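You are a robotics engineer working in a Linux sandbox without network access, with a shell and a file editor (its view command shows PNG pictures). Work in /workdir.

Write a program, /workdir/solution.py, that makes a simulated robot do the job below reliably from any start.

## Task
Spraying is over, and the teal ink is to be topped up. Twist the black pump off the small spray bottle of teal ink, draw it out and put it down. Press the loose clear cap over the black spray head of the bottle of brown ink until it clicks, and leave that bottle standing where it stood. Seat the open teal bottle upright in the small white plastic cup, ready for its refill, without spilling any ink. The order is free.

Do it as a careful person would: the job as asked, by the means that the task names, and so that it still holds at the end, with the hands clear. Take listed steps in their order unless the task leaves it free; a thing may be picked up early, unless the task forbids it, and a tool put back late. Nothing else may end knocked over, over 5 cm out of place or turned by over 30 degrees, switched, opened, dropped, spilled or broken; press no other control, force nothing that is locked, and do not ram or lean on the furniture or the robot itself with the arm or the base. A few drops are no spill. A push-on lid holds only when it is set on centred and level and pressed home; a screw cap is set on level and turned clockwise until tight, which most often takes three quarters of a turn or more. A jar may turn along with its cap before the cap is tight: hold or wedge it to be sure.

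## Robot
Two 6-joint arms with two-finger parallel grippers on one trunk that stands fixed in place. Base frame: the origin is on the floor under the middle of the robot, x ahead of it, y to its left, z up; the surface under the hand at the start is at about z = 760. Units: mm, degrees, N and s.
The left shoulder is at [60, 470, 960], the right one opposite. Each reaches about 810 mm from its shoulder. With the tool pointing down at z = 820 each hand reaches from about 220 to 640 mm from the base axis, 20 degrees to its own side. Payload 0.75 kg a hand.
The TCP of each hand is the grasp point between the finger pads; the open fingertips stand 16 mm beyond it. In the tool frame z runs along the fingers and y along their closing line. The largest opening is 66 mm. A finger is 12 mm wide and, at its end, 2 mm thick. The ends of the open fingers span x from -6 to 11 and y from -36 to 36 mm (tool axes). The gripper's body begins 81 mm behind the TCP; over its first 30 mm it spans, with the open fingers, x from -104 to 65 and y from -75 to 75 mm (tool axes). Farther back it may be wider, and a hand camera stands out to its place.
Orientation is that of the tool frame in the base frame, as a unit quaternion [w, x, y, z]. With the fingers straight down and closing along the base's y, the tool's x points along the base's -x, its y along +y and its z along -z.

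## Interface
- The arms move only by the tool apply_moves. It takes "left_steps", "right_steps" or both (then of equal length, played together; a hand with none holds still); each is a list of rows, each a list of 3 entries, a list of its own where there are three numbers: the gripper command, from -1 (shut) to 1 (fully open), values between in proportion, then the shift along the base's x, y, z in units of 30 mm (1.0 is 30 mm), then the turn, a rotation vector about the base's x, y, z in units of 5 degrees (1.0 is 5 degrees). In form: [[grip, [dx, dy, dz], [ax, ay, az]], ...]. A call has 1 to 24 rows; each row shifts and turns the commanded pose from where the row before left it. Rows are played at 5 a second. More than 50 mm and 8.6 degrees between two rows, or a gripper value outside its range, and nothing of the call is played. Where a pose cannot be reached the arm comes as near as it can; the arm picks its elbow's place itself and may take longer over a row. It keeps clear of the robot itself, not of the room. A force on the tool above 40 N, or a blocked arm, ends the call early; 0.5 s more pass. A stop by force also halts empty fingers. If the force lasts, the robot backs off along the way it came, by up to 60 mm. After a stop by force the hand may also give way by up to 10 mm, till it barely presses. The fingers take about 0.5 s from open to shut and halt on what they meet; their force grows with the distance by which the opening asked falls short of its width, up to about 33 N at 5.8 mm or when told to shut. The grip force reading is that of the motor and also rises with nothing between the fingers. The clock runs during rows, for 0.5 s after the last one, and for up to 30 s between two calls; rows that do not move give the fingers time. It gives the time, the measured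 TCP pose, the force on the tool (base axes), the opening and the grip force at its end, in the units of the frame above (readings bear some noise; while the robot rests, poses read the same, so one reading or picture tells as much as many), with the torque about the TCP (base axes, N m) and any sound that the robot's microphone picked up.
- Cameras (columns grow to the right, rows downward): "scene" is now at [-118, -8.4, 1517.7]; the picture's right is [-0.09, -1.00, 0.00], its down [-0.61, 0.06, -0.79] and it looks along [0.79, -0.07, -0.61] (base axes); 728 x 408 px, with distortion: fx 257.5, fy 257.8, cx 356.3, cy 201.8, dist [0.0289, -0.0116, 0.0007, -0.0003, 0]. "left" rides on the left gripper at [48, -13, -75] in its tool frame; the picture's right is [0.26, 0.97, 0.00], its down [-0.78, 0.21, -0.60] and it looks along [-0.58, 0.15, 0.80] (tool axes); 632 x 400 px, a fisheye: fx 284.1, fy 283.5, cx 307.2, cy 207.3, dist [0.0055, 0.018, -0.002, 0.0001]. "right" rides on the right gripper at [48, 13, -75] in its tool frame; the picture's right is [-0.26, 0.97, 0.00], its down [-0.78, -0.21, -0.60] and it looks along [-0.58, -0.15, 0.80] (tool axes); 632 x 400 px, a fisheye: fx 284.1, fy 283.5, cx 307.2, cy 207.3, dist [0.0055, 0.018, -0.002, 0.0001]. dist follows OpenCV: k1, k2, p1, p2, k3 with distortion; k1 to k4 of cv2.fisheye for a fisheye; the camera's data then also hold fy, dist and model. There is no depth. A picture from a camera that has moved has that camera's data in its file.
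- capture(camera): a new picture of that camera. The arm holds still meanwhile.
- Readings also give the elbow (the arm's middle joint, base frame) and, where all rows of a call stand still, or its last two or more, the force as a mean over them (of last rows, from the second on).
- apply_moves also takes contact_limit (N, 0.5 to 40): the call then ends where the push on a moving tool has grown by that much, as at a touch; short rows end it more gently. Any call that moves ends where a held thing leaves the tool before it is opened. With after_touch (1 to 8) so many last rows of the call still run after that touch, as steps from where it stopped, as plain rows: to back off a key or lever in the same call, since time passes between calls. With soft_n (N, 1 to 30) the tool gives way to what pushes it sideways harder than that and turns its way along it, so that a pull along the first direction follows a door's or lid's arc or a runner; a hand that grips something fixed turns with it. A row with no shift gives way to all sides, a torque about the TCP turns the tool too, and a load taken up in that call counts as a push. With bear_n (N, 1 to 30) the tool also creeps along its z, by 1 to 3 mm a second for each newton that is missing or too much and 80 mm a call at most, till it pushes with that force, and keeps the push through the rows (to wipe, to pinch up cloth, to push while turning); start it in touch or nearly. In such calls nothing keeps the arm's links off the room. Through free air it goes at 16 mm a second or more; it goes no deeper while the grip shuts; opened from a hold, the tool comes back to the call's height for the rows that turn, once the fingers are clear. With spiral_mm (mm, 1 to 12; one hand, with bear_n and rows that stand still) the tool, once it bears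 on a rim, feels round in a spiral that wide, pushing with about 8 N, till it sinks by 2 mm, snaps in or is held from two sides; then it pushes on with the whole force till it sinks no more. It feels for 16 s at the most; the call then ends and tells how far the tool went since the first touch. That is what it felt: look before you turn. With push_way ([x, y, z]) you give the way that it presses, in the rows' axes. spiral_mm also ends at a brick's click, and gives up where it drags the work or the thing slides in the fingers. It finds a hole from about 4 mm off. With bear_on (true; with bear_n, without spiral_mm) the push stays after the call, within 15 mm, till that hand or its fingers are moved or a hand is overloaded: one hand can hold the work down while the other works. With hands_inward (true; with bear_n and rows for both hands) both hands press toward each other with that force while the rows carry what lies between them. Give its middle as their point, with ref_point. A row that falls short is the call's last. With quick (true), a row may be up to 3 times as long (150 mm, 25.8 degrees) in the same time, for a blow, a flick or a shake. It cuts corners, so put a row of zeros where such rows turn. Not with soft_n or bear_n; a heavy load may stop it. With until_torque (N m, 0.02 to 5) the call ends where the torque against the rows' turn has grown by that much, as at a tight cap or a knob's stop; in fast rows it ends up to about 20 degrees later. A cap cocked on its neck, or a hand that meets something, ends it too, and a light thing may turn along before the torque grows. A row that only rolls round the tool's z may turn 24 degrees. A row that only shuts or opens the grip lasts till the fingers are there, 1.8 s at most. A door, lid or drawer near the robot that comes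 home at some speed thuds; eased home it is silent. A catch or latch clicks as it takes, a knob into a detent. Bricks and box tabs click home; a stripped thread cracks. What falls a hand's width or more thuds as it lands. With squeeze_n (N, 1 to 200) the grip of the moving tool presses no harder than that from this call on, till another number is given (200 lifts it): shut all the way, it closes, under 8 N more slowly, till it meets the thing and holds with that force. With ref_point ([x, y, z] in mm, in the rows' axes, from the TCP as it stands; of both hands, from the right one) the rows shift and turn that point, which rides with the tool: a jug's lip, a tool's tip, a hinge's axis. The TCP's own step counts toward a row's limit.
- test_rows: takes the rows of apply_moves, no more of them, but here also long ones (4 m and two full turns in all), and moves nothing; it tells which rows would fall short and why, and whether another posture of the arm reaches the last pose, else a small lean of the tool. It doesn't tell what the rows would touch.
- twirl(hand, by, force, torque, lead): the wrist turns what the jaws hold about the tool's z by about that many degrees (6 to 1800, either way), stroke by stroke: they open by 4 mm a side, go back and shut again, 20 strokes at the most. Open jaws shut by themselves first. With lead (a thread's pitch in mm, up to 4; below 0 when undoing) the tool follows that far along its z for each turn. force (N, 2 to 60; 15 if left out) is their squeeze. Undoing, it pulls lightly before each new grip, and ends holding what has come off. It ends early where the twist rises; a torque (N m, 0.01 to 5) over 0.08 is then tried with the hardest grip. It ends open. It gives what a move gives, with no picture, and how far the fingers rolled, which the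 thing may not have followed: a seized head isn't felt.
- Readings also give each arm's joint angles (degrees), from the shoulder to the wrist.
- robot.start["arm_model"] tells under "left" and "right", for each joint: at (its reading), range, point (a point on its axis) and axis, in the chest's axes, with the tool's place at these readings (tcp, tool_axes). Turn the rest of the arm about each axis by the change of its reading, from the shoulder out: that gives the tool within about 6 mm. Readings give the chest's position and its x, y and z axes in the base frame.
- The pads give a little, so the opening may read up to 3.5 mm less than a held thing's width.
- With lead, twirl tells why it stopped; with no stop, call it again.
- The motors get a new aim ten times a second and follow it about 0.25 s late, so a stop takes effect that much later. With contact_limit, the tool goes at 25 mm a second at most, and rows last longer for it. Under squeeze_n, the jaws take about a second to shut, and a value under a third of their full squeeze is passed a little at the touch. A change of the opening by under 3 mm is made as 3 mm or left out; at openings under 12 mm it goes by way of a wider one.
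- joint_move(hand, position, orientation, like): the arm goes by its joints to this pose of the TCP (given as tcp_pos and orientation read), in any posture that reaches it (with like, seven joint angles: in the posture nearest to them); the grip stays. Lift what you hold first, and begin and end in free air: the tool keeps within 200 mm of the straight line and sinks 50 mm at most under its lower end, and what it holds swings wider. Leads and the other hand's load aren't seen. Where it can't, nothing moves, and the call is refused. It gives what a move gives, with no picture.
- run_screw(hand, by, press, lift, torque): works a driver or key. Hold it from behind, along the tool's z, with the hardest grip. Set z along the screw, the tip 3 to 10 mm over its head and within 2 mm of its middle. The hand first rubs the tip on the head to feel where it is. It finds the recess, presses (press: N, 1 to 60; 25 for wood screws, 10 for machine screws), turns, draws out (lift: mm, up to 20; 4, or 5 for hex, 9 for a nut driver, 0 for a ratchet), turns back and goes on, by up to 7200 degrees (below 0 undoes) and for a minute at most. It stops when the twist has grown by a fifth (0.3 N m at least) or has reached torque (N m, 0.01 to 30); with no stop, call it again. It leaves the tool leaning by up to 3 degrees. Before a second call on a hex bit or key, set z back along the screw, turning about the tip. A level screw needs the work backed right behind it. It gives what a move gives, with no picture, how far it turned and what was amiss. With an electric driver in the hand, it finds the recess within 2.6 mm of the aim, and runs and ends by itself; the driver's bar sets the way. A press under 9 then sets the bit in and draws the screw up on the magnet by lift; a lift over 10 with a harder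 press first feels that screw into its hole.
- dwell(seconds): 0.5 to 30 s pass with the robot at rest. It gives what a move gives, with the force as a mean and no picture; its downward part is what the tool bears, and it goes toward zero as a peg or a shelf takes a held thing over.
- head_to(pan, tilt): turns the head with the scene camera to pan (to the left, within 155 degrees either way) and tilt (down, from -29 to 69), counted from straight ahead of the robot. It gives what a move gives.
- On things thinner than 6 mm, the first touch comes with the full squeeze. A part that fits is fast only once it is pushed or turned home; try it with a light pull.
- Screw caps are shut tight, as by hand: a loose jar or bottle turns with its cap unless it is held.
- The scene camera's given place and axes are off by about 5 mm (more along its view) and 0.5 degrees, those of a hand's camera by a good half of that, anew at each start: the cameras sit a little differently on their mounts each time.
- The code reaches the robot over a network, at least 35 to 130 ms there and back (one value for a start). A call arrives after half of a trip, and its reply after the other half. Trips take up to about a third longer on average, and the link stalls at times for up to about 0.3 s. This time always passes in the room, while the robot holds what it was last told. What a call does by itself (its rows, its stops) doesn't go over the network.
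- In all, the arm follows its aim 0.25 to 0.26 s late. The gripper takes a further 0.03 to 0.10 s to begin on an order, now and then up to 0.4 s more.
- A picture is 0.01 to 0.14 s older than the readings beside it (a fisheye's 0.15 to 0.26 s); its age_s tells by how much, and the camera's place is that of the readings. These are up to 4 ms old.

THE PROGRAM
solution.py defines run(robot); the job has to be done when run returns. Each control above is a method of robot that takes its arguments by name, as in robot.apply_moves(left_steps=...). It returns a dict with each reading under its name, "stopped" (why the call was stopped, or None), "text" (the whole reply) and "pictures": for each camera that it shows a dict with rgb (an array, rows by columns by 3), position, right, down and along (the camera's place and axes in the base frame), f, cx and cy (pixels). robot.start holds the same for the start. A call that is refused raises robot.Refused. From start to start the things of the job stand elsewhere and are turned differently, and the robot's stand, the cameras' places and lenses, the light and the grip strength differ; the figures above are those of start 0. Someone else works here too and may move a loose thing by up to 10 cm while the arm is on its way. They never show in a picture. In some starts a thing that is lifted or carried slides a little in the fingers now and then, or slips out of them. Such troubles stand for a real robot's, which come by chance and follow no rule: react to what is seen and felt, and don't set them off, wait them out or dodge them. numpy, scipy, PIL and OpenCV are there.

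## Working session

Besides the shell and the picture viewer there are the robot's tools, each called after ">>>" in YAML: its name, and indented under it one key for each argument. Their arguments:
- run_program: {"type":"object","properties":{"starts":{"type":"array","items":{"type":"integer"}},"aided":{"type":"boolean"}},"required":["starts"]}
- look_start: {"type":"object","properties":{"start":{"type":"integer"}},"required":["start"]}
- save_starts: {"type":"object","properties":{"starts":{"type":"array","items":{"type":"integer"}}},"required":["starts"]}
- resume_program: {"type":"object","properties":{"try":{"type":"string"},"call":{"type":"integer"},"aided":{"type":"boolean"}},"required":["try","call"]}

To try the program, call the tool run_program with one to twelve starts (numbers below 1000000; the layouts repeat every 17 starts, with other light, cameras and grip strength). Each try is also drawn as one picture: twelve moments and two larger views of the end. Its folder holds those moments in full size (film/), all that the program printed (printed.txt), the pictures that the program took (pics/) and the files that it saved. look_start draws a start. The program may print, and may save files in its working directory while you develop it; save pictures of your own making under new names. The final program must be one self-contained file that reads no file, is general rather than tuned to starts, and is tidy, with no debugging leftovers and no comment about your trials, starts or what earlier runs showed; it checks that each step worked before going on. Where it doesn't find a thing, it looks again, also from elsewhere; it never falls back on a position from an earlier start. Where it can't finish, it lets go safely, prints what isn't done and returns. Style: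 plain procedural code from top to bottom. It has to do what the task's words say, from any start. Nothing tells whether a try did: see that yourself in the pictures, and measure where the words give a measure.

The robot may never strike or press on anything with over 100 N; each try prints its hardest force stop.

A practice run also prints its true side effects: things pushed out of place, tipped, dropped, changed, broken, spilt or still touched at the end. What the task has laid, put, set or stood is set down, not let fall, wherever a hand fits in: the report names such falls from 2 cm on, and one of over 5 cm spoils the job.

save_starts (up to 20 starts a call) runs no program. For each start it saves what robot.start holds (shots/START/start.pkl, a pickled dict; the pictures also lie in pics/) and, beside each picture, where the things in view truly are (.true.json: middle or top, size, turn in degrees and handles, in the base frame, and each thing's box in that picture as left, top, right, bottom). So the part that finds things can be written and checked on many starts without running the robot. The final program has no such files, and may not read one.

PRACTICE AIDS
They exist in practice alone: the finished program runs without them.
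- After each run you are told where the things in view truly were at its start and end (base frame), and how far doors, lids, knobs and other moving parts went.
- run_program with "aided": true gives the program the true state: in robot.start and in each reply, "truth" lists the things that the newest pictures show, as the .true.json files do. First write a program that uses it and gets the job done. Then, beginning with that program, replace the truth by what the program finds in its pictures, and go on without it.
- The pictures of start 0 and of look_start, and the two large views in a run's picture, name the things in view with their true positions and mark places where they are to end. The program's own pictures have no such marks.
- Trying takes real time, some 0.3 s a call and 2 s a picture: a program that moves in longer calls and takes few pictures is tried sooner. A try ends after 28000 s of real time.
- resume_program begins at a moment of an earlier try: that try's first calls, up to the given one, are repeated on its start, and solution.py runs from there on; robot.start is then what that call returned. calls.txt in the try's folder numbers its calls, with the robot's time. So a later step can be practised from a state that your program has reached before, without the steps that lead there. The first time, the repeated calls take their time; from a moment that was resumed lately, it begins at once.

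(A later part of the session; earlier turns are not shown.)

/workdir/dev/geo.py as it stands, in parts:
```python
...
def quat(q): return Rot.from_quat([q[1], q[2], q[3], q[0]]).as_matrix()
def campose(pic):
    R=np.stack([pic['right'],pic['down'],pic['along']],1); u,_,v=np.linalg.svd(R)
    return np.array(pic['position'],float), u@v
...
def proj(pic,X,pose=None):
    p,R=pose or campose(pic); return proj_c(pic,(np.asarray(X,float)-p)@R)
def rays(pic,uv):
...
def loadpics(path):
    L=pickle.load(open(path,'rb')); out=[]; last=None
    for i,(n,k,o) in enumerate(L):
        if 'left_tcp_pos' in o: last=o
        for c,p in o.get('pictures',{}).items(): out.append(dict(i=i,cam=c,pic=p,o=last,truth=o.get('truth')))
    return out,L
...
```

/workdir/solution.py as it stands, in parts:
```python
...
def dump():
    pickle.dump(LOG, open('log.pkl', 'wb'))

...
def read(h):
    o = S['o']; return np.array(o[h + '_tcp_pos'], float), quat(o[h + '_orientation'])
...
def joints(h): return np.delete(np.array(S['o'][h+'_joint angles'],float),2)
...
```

View /workdir/pics/z.png

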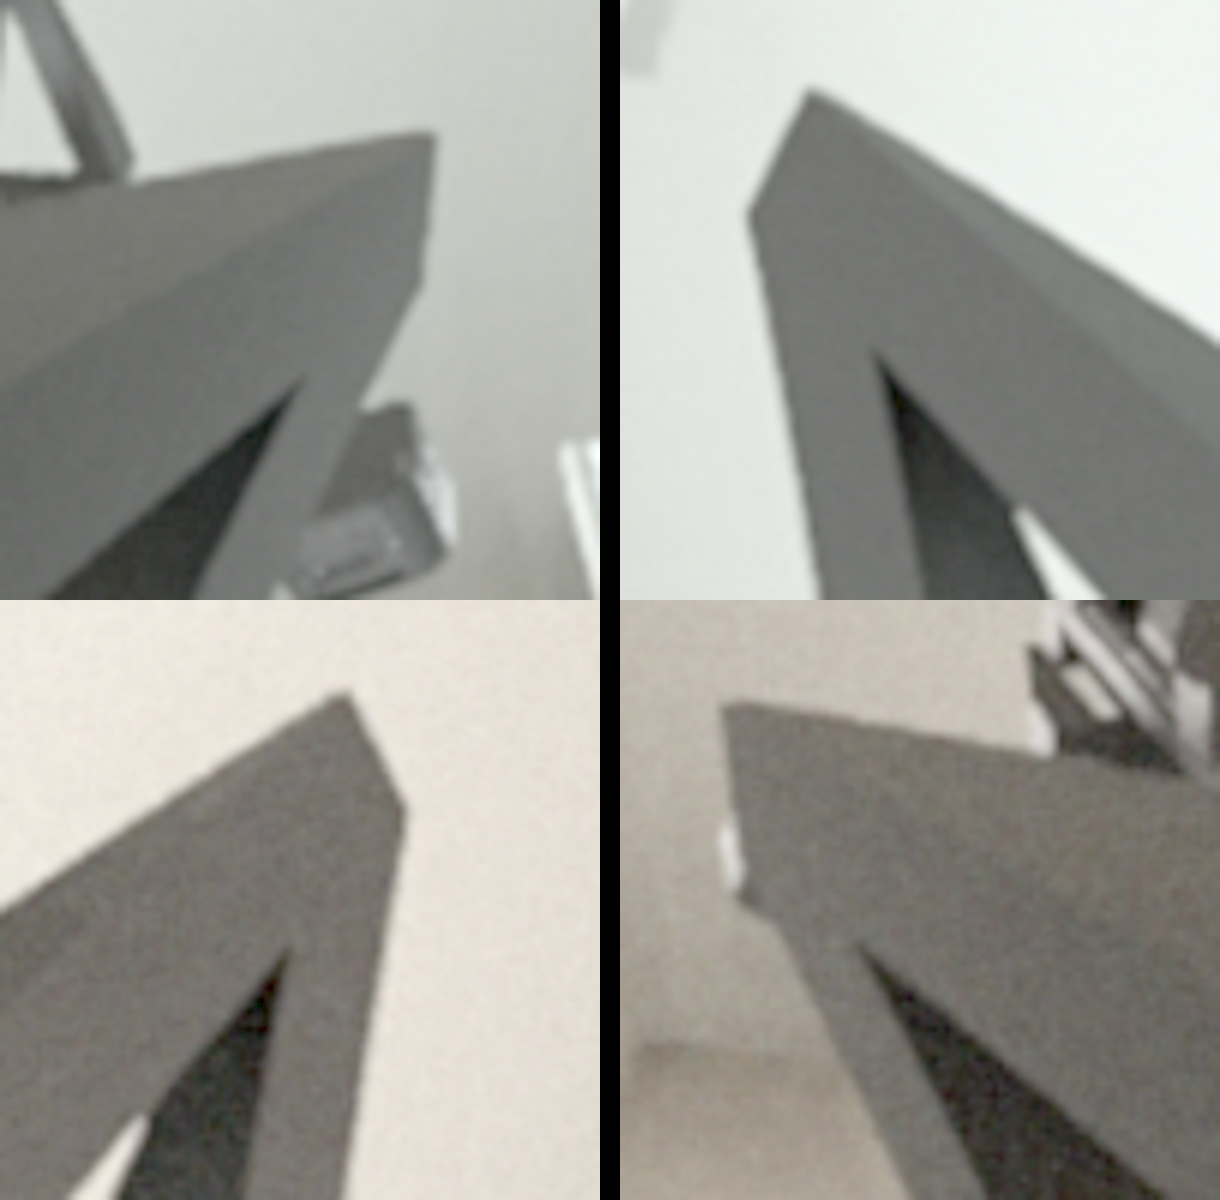

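```bash
cd /workdir; cat > dev/tips.py <<'EOF'
import sys; sys.path.insert(0,'/workdir/dev')
from geo import *
np.set_printoptions(precision=2,suppress=True,linewidth=200)
V,L=loadpics('runs/004_start2/log.pkl')
M={'left':([48.45+1.21,-12.68-1.35,-74.37+1.03],[-.34,.04,.04]),'right':([48.21+1.18,13.3+.07,-74.95-1.23],[-.31,-.06,.02])}
obs={'A':[('left',-1,(222.8,132.2)),('left',1,(401.3,174.7)),('right',-1,(218.2,175.)),('right',1,(392.,132.5))],
'B':[('left',-1,(220.2,158.0)),('left',1,(391.3,195.5)),('right',-1,(227.8,194.7))]}
cams={}
for h in M:
    v=[v for v in V if v['cam']==h][0]; R=quat(v['o'][h+'_orientation']); cp,cR=campose(v['pic'])
    cams[h]=(v['pic'],(np.array(M[h][0]),Rot.from_rotvec(np.radians(M[h][1])).as_matrix()@R.T@cR)); print(h,v['pic']['f'],v['pic']['cx'],v['pic']['cy'],v['o'][h+'_grip_width'])
for k,o in obs.items():
    def res(x): return np.ravel([proj(cams[h][0],x*[1,s,1],cams[h][1])-(np.array(uv)-.5) for h,s,uv in o])
    s=least_squares(res,np.array([0,33,16.])); print(k,s.x,s.fun)
# silhouette lines in the plane of the inner face
for h,s,uv in(('left',-1,(208,183)),('left',-1,(139,345)),('left',1,(403,259)),('left',1,(417,370)),('right',-1,(218,259)),('right',-1,(205,370))):
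    pic,(p,R)=cams[h]; d=R@rays(pic,np.array(uv)-.5); print(h,s,p+d*(s*33-p[1])/d[1])
EOF
python3 dev/tips.py
```

```text
left 284.1 307.2 207.3 66.0
right 284.1 307.2 207.3 66.0
A [ 8.57 33.01 15.44] [-1.62  2.31 -2.07  2.11 -1.99 -2.53 -1.42 -2.11]
B [ 0.31 31.95 13.27] [-0.24  0.79 -1.85  1.45 -2.02 -2.38]
left -1 [ -3.61 -33.     2.92]
left -1 [ -4.69 -33.   -53.56]
left 1 [ -5.6   33.   -13.36]
left 1 [-13.1   33.   -48.25]
right -1 [ -9.21 -33.   -12.99]
right -1 [-16.37 -33.   -49.55]
```

```bash
mkdir -p /workdir/src; cd /workdir; cat > src/10_head.py <<'EOF'
"""Cap the brown ink mister, take the pump off the teal one and seat it in the white cup.

The joints read some degrees off, so the program first calibrates both arms and all
cameras on the print of the table. From then on it plans in true base coordinates,
measures each thing again just before it touches it, and looks at what the fingers hold.
Units are mm, degrees, N and s.
"""
import itertools

import cv2
import numpy as np
from scipy.optimize import least_squares
from scipy.spatial.transform import Rotation

TABLE = 760.0
UP = np.array([0.0, 0.0, 1.0])
HANDS = ("left", "right")
OTHER = {"left": "right", "right": "left"}
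SIDE = {"left": 1.0, "right": -1.0}
SHOULDER = {"left": np.array([60.0, 470.0, 960.0]), "right": np.array([60.0, -470.0, 960.0])}
PLATFORM_FRONT, PLATFORM_TOP = 182.0, 835.0

# The six joints that move, and by how much a command has to lead each of them
# to drag it through its friction backward and forward.
JOINTS = [0, 1, 3, 4, 5, 6]
LEAD = np.array([[-0.19, -2.5, -0.92, -0.25, -0.33, -0.3], [0.19, -0.15, 0.05, 0.25, 0.33, 0.3]])
FULL_OPENING = 66.0
FINGERTIP = np.array([8.6, 33.0, 15.5])

state = {}


class Failure(Exception):
    """A step could not be done."""


EOF
cat > src/20_kin.py <<'EOF'
# ---------------------------------------------------------------- geometry and arm model

def unit(v):
    return v / (np.linalg.norm(v, axis=-1, keepdims=True) + 1e-12)


def turn(rotvec):
    """Rotation matrix of a rotation vector in degrees."""
    return cv2.Rodrigues(np.radians(np.asarray(rotvec, float)))[0]


def turn_between(start, end):
    return np.degrees(Rotation.from_matrix(end @ start.T).as_rotvec())


def angle_between(a, b):
    return np.degrees(np.arccos(np.clip(unit(a) @ unit(b), -1, 1)))


def square_up(axes):
    u, _, v = np.linalg.svd(axes)
    return u @ v


def bearing(hand, point):
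    return np.degrees(np.arctan2(point[1] - SHOULDER[hand][1], point[0] - SHOULDER[hand][0]))


def tool_axes(yaw, tilt=0.0, roll=0.0):
    """Fingers down, leaned by tilt toward the direction yaw, and rolled about themselves."""
    return turn([0, 0, yaw]) @ turn([0, -tilt, 0]) @ np.diag([-1.0, 1.0, -1.0]) @ turn([0, 0, roll])


def forward(hand, q):
    """Tool position, tool axes and Jacobian (per radian) for six joint angles."""
    model = state["model"][hand]
    axes, shift, directions, points = np.eye(3), np.array([0.0, 0.0, SHOULDER[hand][2]]), [], []
    for axis, point, change in zip(model["axis"], model["point"], q - model["at"]):
        directions.append(axes @ axis)
        points.append(axes @ point + shift)
        step = turn(axis * change)
        shift = shift + axes @ (point - step @ point)
        axes = axes @ step
    position = axes @ model["tcp"] + shift
    jacobian = np.vstack([np.cross(directions, position - np.array(points)).T, np.array(directions).T])
    return position, axes @ model["axes"], jacobian


def true_pose(hand, q):
    return forward(hand, q + state["offset"][hand])[:2]


def inverse(hand, position, axes, q):
    """Motor angles near q that truly put the tool at this pose, or None."""
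    q = np.array(q, float)
    weight = np.array([1, 1, 1, 200, 200, 200.0])
    for _ in range(40):
        now, now_axes, jacobian = forward(hand, q + state["offset"][hand])
        error = np.r_[position - now, np.radians(turn_between(now_axes, axes))] * weight
        if np.linalg.norm(error) < 0.03:
            return q
        jacobian = jacobian * weight[:, None]
        step = np.degrees(np.linalg.solve(jacobian.T @ jacobian + 4 * np.eye(6), jacobian.T @ error))
        q += step * min(1.0, 25 / np.abs(step).max())
    return None


# ---------------------------------------------------------------- readings and motion

def begin(robot):
    state.clear()
    state.update(robot=robot, reply=robot.start, model={}, offset={}, command={}, grip={}, mount={},
                 camera_fix={name: np.zeros(6) for name in HANDS + ("scene",)}, things={}, held={})
    for hand in HANDS:
        given = robot.start["arm_model"][hand]
        state["model"][hand] = {
            "axis": unit(np.array(given["axis"], float)[JOINTS]), "point": np.array(given["point"], float)[JOINTS],
            "at": np.array(given["at"], float)[JOINTS], "range": np.array(given["range"], float)[JOINTS],
            "tcp": np.array(given["tcp"], float), "axes": square_up(np.array(given["tool_axes"], float).T)}
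        state["offset"][hand] = np.zeros(6)
        state["grip"][hand] = 1.0
        position, axes, _ = forward(hand, angles(hand))
        state["command"][hand] = (position, axes)
        place, view_axes = given_place(robot.start["pictures"][hand])
        state["mount"][hand] = (axes.T @ (place - position), axes.T @ view_axes)


def call(control, **arguments):
    reply = getattr(state["robot"], control)(**arguments)
    if "left_tcp_pos" in reply:
        state["reply"] = reply
    return reply


def angles(hand):
    """Motor angles, refined by the finer reading of the tool's position."""
    q = np.array(state["reply"][hand + "_joint angles"], float)[JOINTS]
    position, _, jacobian = forward(hand, q)
    jacobian = np.radians(jacobian[:3])
    error = np.array(state["reply"][hand + "_tcp_pos"]) - position
    return q + jacobian.T @ np.linalg.solve(jacobian @ jacobian.T + 25 * np.eye(3), error)


def pose(hand):
    return true_pose(hand, angles(hand))


def opening(hand):
    return float(state["reply"][hand + "_grip_width"])


def travel(hand, q):
    """Swing the arm by its joints through free air."""
    position, axes, _ = forward(hand, q)
    x, y, z, w = Rotation.from_matrix(axes).as_quat()
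    reply = call("joint_move", hand=hand, position=position.tolist(), orientation=[w, x, y, z],
                 like=np.insert(q, 2, 0.0).tolist())
    state["command"][hand] = (position, axes)
    if reply["stopped"]:
        after_stop(hand, reply)
    return reply


def after_stop(hand, reply):
    state["command"][hand] = forward(hand, angles(hand) + LEAD.mean(0))[:2]
    print("The %s hand was stopped: %s" % (hand, reply["stopped"]))


def play(hand, commands, **options):
    """Send commanded joint angles, one set a row. Returns the last reply."""
    position, axes = state["command"][hand]
    rows = []
    for q in commands:
        goal, goal_axes, _ = forward(hand, q)
        shift, rotation = goal - position, turn_between(axes, goal_axes)
        parts = int(max(np.linalg.norm(shift) / 48, np.linalg.norm(rotation) / 8.4)) + 1
        rows += [[state["grip"][hand], (shift / parts / 30).tolist(), (rotation / parts / 5).tolist()]] * parts
        position, axes = goal, goal_axes
    state["command"][hand] = (position, axes)
    for first in range(0, len(rows), 24):
        reply = call("apply_moves", **{hand + "_steps": rows[first:first + 24]}, **options)
        if reply["stopped"]:
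            after_stop(hand, reply)
            break
    return reply


def follow(hand, path, edges=LEAD):
    """Follow motor angles, leading each joint through its friction, and end with no preload."""
    last, lead, commands = angles(hand), LEAD.mean(0), []
    for q in path:
        lead = np.clip(lead + 8 * (q - last) * (LEAD[1] - LEAD[0]), edges[0], edges[1])
        commands.append(q + lead)
        last = q
    return play(hand, commands + commands[-1:] * 3 + [last + LEAD.mean(0)])


def line(hand, position, axes, step=15.0):
    """Motor angles along the straight line from where the tool is to a pose."""
    q = angles(hand)
    start, start_axes = true_pose(hand, q)
    rotation = turn_between(start_axes, axes)
    count = int(max(np.linalg.norm(position - start) / step, np.linalg.norm(rotation) / 6)) + 1
    path = []
    for part in np.arange(1, count + 1) / count:
        q = inverse(hand, start + part * (position - start), turn(part * rotation) @ start_axes, q)
        if q is None:
            raise Failure("the %s hand cannot reach %s" % (hand, np.round(position)))
        path.append(q)
    return path


def settle(hand, goal, within):
    """Nudge the joints until the tool rests within so many mm of where these angles put it."""
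    position, axes = true_pose(hand, goal)
    edges = LEAD.copy()
    for _ in range(6):
        q = angles(hand)
        now, now_axes, jacobian = forward(hand, q + state["offset"][hand])
        miss, lean = np.linalg.norm(position - now), np.linalg.norm(turn_between(now_axes, axes))
        DEBUG("   settle", hand, np.round(position - now, 1), round(lean, 2), np.round(goal - q, 2))
        if miss < within and lean < max(0.7, within / 2):
            break
        aim = np.where(np.abs(goal - q) > [0, 0, 0, 0.35, 0.35, 0.35], goal, q)
        aim[:3] += np.degrees(np.linalg.solve(jacobian[:3, :3], position - true_pose(hand, aim)[0]))
        moves = np.abs(aim - q) > 0.025
        way = (aim > q).astype(int)
        lead = np.where(moves, edges[way, range(6)], LEAD.mean(0))
        if play(hand, [aim + lead] * 3 + [aim + LEAD.mean(0)])["stopped"]:
            break
        edges[way, range(6)] += np.clip(0.8 * moves * (aim - angles(hand)), -0.25, 0.25)


def move(hand, position, axes=None, step=15.0, within=None):
    """Take the tool straight to a true pose; step is the way per row."""
    path = line(hand, np.asarray(position, float), pose(hand)[1] if axes is None else axes, step)
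    reply = follow(hand, path)
    if reply["stopped"]:
        raise Failure("the %s hand was stopped on its way (%s)" % (hand, reply["stopped"]))
    if within:
        settle(hand, path[-1], within)
    return reply


def set_grip(hand, width, squeeze=200):
    """Open to a width, or with width 0 shut with this force. Returns the opening reached."""
    state["grip"][hand] = float(np.clip(2 * width / FULL_OPENING - 1, -1, 1))
    rows = [[state["grip"][hand], [0, 0, 0], [0, 0, 0]]] * (2 if width else 4)
    call("apply_moves", **{hand + "_steps": rows}, squeeze_n=squeeze)
    return opening(hand)


EOF
cat > src/30_cam.py <<'EOF'
# ---------------------------------------------------------------- cameras

def given_place(picture):
    axes = np.stack([picture["right"], picture["down"], picture["along"]], 1)
    return np.array(picture["position"], float), square_up(axes)


def snap(camera):
    """A picture with the arm at rest, and all that is needed to tell where it was taken."""
    picture = call("capture", camera=camera)["pictures"][camera]
    view = {"camera": camera, "picture": picture, "rgb": np.asarray(picture["rgb"]).astype(np.float32)}
    view["grey"] = view["rgb"].mean(2)
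    if camera != "scene":
        view["q"], view["opening"] = angles(camera), opening(camera)
    return view


def look(camera):
    if camera != "scene":
        call("dwell", seconds=0.5)
    view = snap(camera)
    view["place"] = camera_place(view, state["offset"], state["camera_fix"])
    return view


def mounted(place, axes, fix):
    return place + axes @ fix[:3], axes @ turn(fix[3:])


def camera_place(view, offsets, fixes):
    """True position and axes of a view's camera under a calibration."""
    camera = view["camera"]
    if camera == "scene":
        return mounted(*given_place(view["picture"]), fixes[camera])
    position, axes, _ = forward(camera, view["q"] + offsets[camera])
    place, view_axes = mounted(*state["mount"][camera], fixes[camera])
    return position + axes @ place, axes @ view_axes


def project(view, points, place=None):
    """Pixels (column, row) of points in the base frame."""
    position, axes = place or view["place"]
    picture = view["picture"]
    x, y, z = np.moveaxis((points - position) @ axes, -1, 0)
    k = picture["dist"]
    if picture["model"] == "fisheye":
        radius = np.hypot(x, y) + 1e-9
        theta = np.arctan2(radius, z)
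        t = theta ** 2
        scale = theta * (1 + t * (k[0] + t * (k[1] + t * (k[2] + t * k[3])))) / radius
        u, v = x * scale, y * scale
    else:
        a, b = x / np.maximum(z, 1e-3), y / np.maximum(z, 1e-3)
        t = np.minimum(a * a + b * b, 3.5)
        scale = 1 + t * (k[0] + t * (k[1] + t * k[4]))
        u = a * scale + 2 * k[2] * a * b + k[3] * (t + 2 * a * a)
        v = b * scale + k[2] * (t + 2 * b * b) + 2 * k[3] * a * b
    return np.stack([picture["f"] * u + picture["cx"] - 0.5, picture["fy"] * v + picture["cy"] - 0.5], -1)


def sample(image, pixels):
    """Interpolated image values at pixels of any shape; 0 outside the image."""
    flat = np.clip(pixels, -9, 9999).reshape(-1, 2).astype(np.float32)
    count = len(flat)
    flat = np.resize(flat, (-(-count // 1024), 1024, 2))
    values = cv2.remap(image, flat, None, cv2.INTER_LINEAR)
    return values.reshape((-1,) + image.shape[2:])[:count].reshape(pixels.shape[:-1] + image.shape[2:])


def table_grid(centre, half, step, height=TABLE):
    ticks = np.arange(-half, half + step / 2, step)
    x, y = np.meshgrid(centre[0] + ticks, centre[1] + ticks, indexing="ij")
    return np.stack([x, y, np.full_like(x, height)], -1)


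# ---------------------------------------------------------------- calibration

PRINT_HEIGHT = TABLE + 1.0
# Postures for the survey: bearing from the work's, then the other joints.
SURVEY = [(0, -2, 88, 0, 85, 0), (14, 22, 66, -25, 80, 45), (-14, 24, 64, 25, 85, -45), (0, 27, 73, 0, 50, 0),
          (12, 5, 104, -35, 50, 50), (-12, 8, 100, 35, 50, -50), (0, 30, 42, 0, 105, 0), (0, 14, 92, 0, 78, 0)]


def table_features(view, centre):
    """Features of the picture as laid flat on the table: their rays, places and descriptors."""
    step = 1.3
    grid = table_grid(centre, 520, step, PRINT_HEIGHT)
    pixels = project(view, grid)
    position, axes = view["place"]
    dark = cv2.morphologyEx((view["grey"] < 0.42 * np.percentile(view["grey"], 75)).astype(np.uint8),
                            cv2.MORPH_OPEN, np.ones((9, 9)))
    clear = 1.0 - cv2.dilate(dark, np.ones((7, 7))).astype(np.float32)
    mask = (sample(clear, pixels) > 0.99) & (unit(grid - position)[..., 2] < -0.27)
    flat = sample(view["grey"], pixels).astype(np.uint8)
    keys, descriptors = cv2.SIFT_create(900, contrastThreshold=0.03).detectAndCompute(flat, mask.astype(np.uint8))
    places = grid[0, 0] + step * np.array([(key.pt[1] - 0.25, key.pt[0] - 0.25, 0) for key in keys]).reshape(-1, 3)
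    return unit((places - position) @ axes), places[:, :2], descriptors


def table_matches(views, centre, gate):
    """Rows of (first view, second view, ray in the first, ray in the second) for shared features."""
    features = [table_features(view, centre) for view in views]
    found = []
    for i, j in itertools.combinations(range(len(views)), 2):
        (rays_a, places_a, words_a), (rays_b, places_b, words_b) = features[i], features[j]
        if min(len(rays_a), len(rays_b)) < 10:
            continue
        pairs = np.array([(m.queryIdx, m.trainIdx) for m, n in cv2.BFMatcher().knnMatch(words_a, words_b, k=2)
                          if m.distance < 0.8 * n.distance], int).reshape(-1, 2)
        pairs = pairs[np.linalg.norm(places_a[pairs[:, 0]] - places_b[pairs[:, 1]], axis=1) < gate]
        if len(pairs) < 9:
            continue
        fitted, fits = cv2.findHomography(places_a[pairs[:, 0]], places_b[pairs[:, 1]], cv2.RANSAC, 2.5)
        if fitted is None or fits.sum() < 9:
            continue
        pairs = pairs[fits.ravel() > 0]
        found += [np.r_[i, j, rays_a[a], rays_b[b]] for a, b in pairs[::len(pairs) // 30 + 1]]
    return np.array(found).reshape(-1, 8)


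def fingertip_pixels(views):
    """Where the two open fingertips show, from views of one hand with changing backgrounds."""
    grey = np.percentile([view["grey"] for view in views], 60, axis=0).astype(np.float32)
    tips = []
    for side in (-1, 1):
        tip = FINGERTIP * [1, side, 1]
        near, behind = project(views[0], np.array([tip, tip + [-2, 3 * side, -10]]), state["mount"][views[0]["camera"]])
        way = unit(near - behind)
        ticks = np.arange(-26, 26, 0.2)
        pixels = near + np.stack(np.meshgrid(ticks, ticks), -1)
        patch = sample(grey, pixels)
        finger = patch < (0.6 * np.percentile(patch, 4) + 0.4 * np.percentile(patch, 70))
        labels = cv2.connectedComponents(finger.astype(np.uint8))[1]
        points = pixels[labels == np.bincount(labels[finger]).argmax()]
        tips.append(points[np.argmax(points @ way)])
    return np.array(tips)


def calibrate(views, centre):
    """Fit the joint offsets and camera mounts so that all views agree on the table's print."""
    cameras = HANDS + ("scene",)
    own = {hand: [view for view in views if view["camera"] == hand] for hand in HANDS}
    tips = {hand: fingertip_pixels(own[hand]) for hand in HANDS}
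    spread = np.r_[[1.0, 0.7, 0.7, 2.5, 2.5, 2.5] * 2, [2, 2, 2, 0.3, 0.3, 0.3] * 2, [4, 4, 6, 0.5, 0.5, 0.5]]

    def unpack(x):
        parts = x.reshape(5, 6)
        return dict(zip(HANDS, parts[:2])), dict(zip(cameras, parts[2:]))

    def residuals(x, matches):
        offsets, fixes = unpack(x)
        positions, axes = map(np.array, zip(*(camera_place(view, offsets, fixes) for view in views)))
        first, second = matches[:, :2].astype(int).T
        errors = []
        for i, j, a, b in ((first, second, matches[:, 2:5], matches[:, 5:]),
                           (second, first, matches[:, 5:], matches[:, 2:5])):
            ray = np.einsum("nij,nj->ni", axes[i], a)
            point = positions[i] + ray * ((PRINT_HEIGHT - positions[i, 2]) / ray[:, 2])[:, None]
            errors.append(280 * (unit(np.einsum("nji,nj->ni", axes[j], point - positions[j])) - b))
        errors = np.hstack(errors)
        errors = 0.2 * errors / (1 + (errors ** 2).sum(1, keepdims=True) / 2) ** 0.3
        tip_errors = [project(own[hand][0], FINGERTIP * [[1, -1, 1], [1, 1, 1]],
                              mounted(*state["mount"][hand], fixes[hand])) - tips[hand] for hand in HANDS]
        return np.r_[errors.ravel(), TIPW * np.ravel(tip_errors), x / spread]

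    x = np.zeros(30)
    for gate in (130, 12):
        matches = table_matches(views, centre, gate)
        fit = least_squares(residuals, x, args=(matches,), x_scale=spread, max_nfev=30)
        x = fit.x
        state["offset"], state["camera_fix"] = unpack(x)
        for view in views:
            view["place"] = camera_place(view, state["offset"], state["camera_fix"])
    counts = {name: sum(views[int(i)]["camera"] == name for i in matches[:, :2].ravel()) for name in cameras}
    DEBUG("calibration", counts, np.round(x.reshape(5, 6), 2), "median", np.median(np.abs(fit.fun[:-38])) / .2, "tips", np.round(fit.fun[-38:-30] / TIPW, 1), np.round([tips[h] for h in HANDS], 1).tolist())
    return counts


def park(hand, away=25.0):
    """Draw the hand up and aside, out of the way of the other arm and the cameras."""
    travel(hand, np.array([state["work_bearing"][hand] - away, -22, 100, 0, 90, 0]))


def survey(centre):
    """Pictures of the work from many postures of both arms."""
    views = []
    for hand in HANDS:
        state.setdefault("work_bearing", {})[hand] = -SIDE[hand] * bearing(hand, centre)
    for hand in HANDS:
        park(hand)
    offset = centre - given_place(state["robot"].start["pictures"]["scene"])[0]
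    call("head_to", pan=float(np.degrees(np.arctan2(offset[1], offset[0]))), tilt=48)
    views.append(look("scene"))
    for hand in HANDS:
        for posture in SURVEY:
            travel(hand, np.array(posture, float) + [state["work_bearing"][hand], 0, 0, 0, 0, 0])
            call("dwell", seconds=0.5)
            views.append(look(hand))
        park(hand)
    return views


EOF
cat > dev/tap.py <<'EOF'


# ---- development wrapper
import pickle as _pickle, time as _time
_LOG = []
TRUTH = {}
TIPW = 2.0
def DEBUG(*a):
    np.set_printoptions(precision=2, suppress=True, linewidth=200)
    print("[%.0f #%d]" % (state["reply"].get("clock", 0), len(_LOG)), *a)
def _note(o):
    for t in o.get('truth') or []:
        if 'size' in t and 'centre' in t: TRUTH[t['name']] = t
class _Tap:
    def __init__(s, robot):
        s.r = robot; s.start = robot.start; s.Refused = robot.Refused
        _LOG.append(('start', {}, robot.start)); _note(robot.start)
    def __getattr__(s, n):
        f = getattr(s.r, n)
        def g(**k):
            o = f(**k); _LOG.append((n, k, o)); _note(o)
            if n != 'capture':
                extra = [l for l in o['text'].split('\n') if l and not l.startswith(('left_', 'right_', 'chest', 'head pan', 'clock', 'left joints', 'right joints'))]
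                if extra: DEBUG('  TEXT', n, extra)
            return o
        return g
_run = run
def run(robot):
    try:
        _run(_Tap(robot))
    finally:
        _pickle.dump(_LOG, open('log.pkl', 'wb'))
        _pickle.dump({k: state.get(k) for k in ('offset', 'camera_fix', 'mount', 'things')}, open('state.pkl', 'wb'))
        print('cpu', _time.process_time())
EOF
cat > dev/e4.py <<'EOF'
def T(name): return np.array(TRUTH[name]['centre'][:2] + [TABLE])
def run(robot):
    begin(robot)
    names = ['teal ink mister', 'brown ink mister', 'mixing cup', 'brown ink mister clear overcap']
    centre = np.mean([T(n) for n in names[:2]], 0)
    views = survey(centre)
    calibrate(views, centre + [100, 100, 0])
    for hand in HANDS:
        for n in names:
            p = T(n); d = np.linalg.norm((p - SHOULDER[hand])[:2])
            if d > 680: continue
            tilt = np.clip((d - 520) / 4, 0, 35)
            h = {'mixing cup': 55, 'brown ink mister clear overcap': 31}.get(n, 112)
            axes = tool_axes(bearing(hand, p), tilt)
            q = inverse(hand, p + [0, 0, 200], axes, [-SIDE[hand] * bearing(hand, p), 20, 80, 0, 70, 0])
            if q is None: continue
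            travel(hand, q); look(hand)
            move(hand, p + [0, 0, h + 50], axes, within=0.6); look(hand)
            move(hand, p + [2, 1, h + 30], axes, within=0.6); look(hand)
            move(hand, p + [0, 0, 200], axes)
        park(hand)
    look('scene')
EOF
cat src/10_head.py src/20_kin.py src/30_cam.py dev/e4.py dev/tap.py > solution.py; python3 -c "import ast;ast.parse(open('solution.py').read())"; python3 - <<'EOF'
import pickle,numpy as np,types
exec(open('/workdir/solution.py').read())
r=types.SimpleNamespace(start=pickle.load(open('/workdir/shots/0/start.pkl','rb'))); begin(r)
for s in SURVEY+[(0,-22,100,0,90,0)]:
    p,R,_=forward('left',np.array(s,float)); print(s,(p-SHOULDER['left']*[1,1,0]).round(),angle_between(R[:,2],-UP).round())
EOF
```

```text
(0, -2, 88, 0, 85, 0) [ 380.   -0. 1086.] 9.0
(14, 22, 66, -25, 80, 45) [ 513.  -42. 1049.] 28.0
(-14, 24, 64, 25, 85, -45) [ 506.   39. 1041.] 26.0
(0, 27, 73, 0, 50, 0) [585.  -0. 975.] 30.0
(12, 5, 104, -35, 50, 50) [458.  -8. 996.] 37.0
(-12, 8, 100, 35, 50, -50) [477.  12. 997.] 37.0
(0, 30, 42, 0, 105, 0) [ 497.   -0. 1083.] 3.0
(0, 14, 92, 0, 78, 0) [405.  -0. 955.] 4.0
(0, -22, 100, 0, 90, 0) [ 278.   -0. 1127.] 12.0
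```

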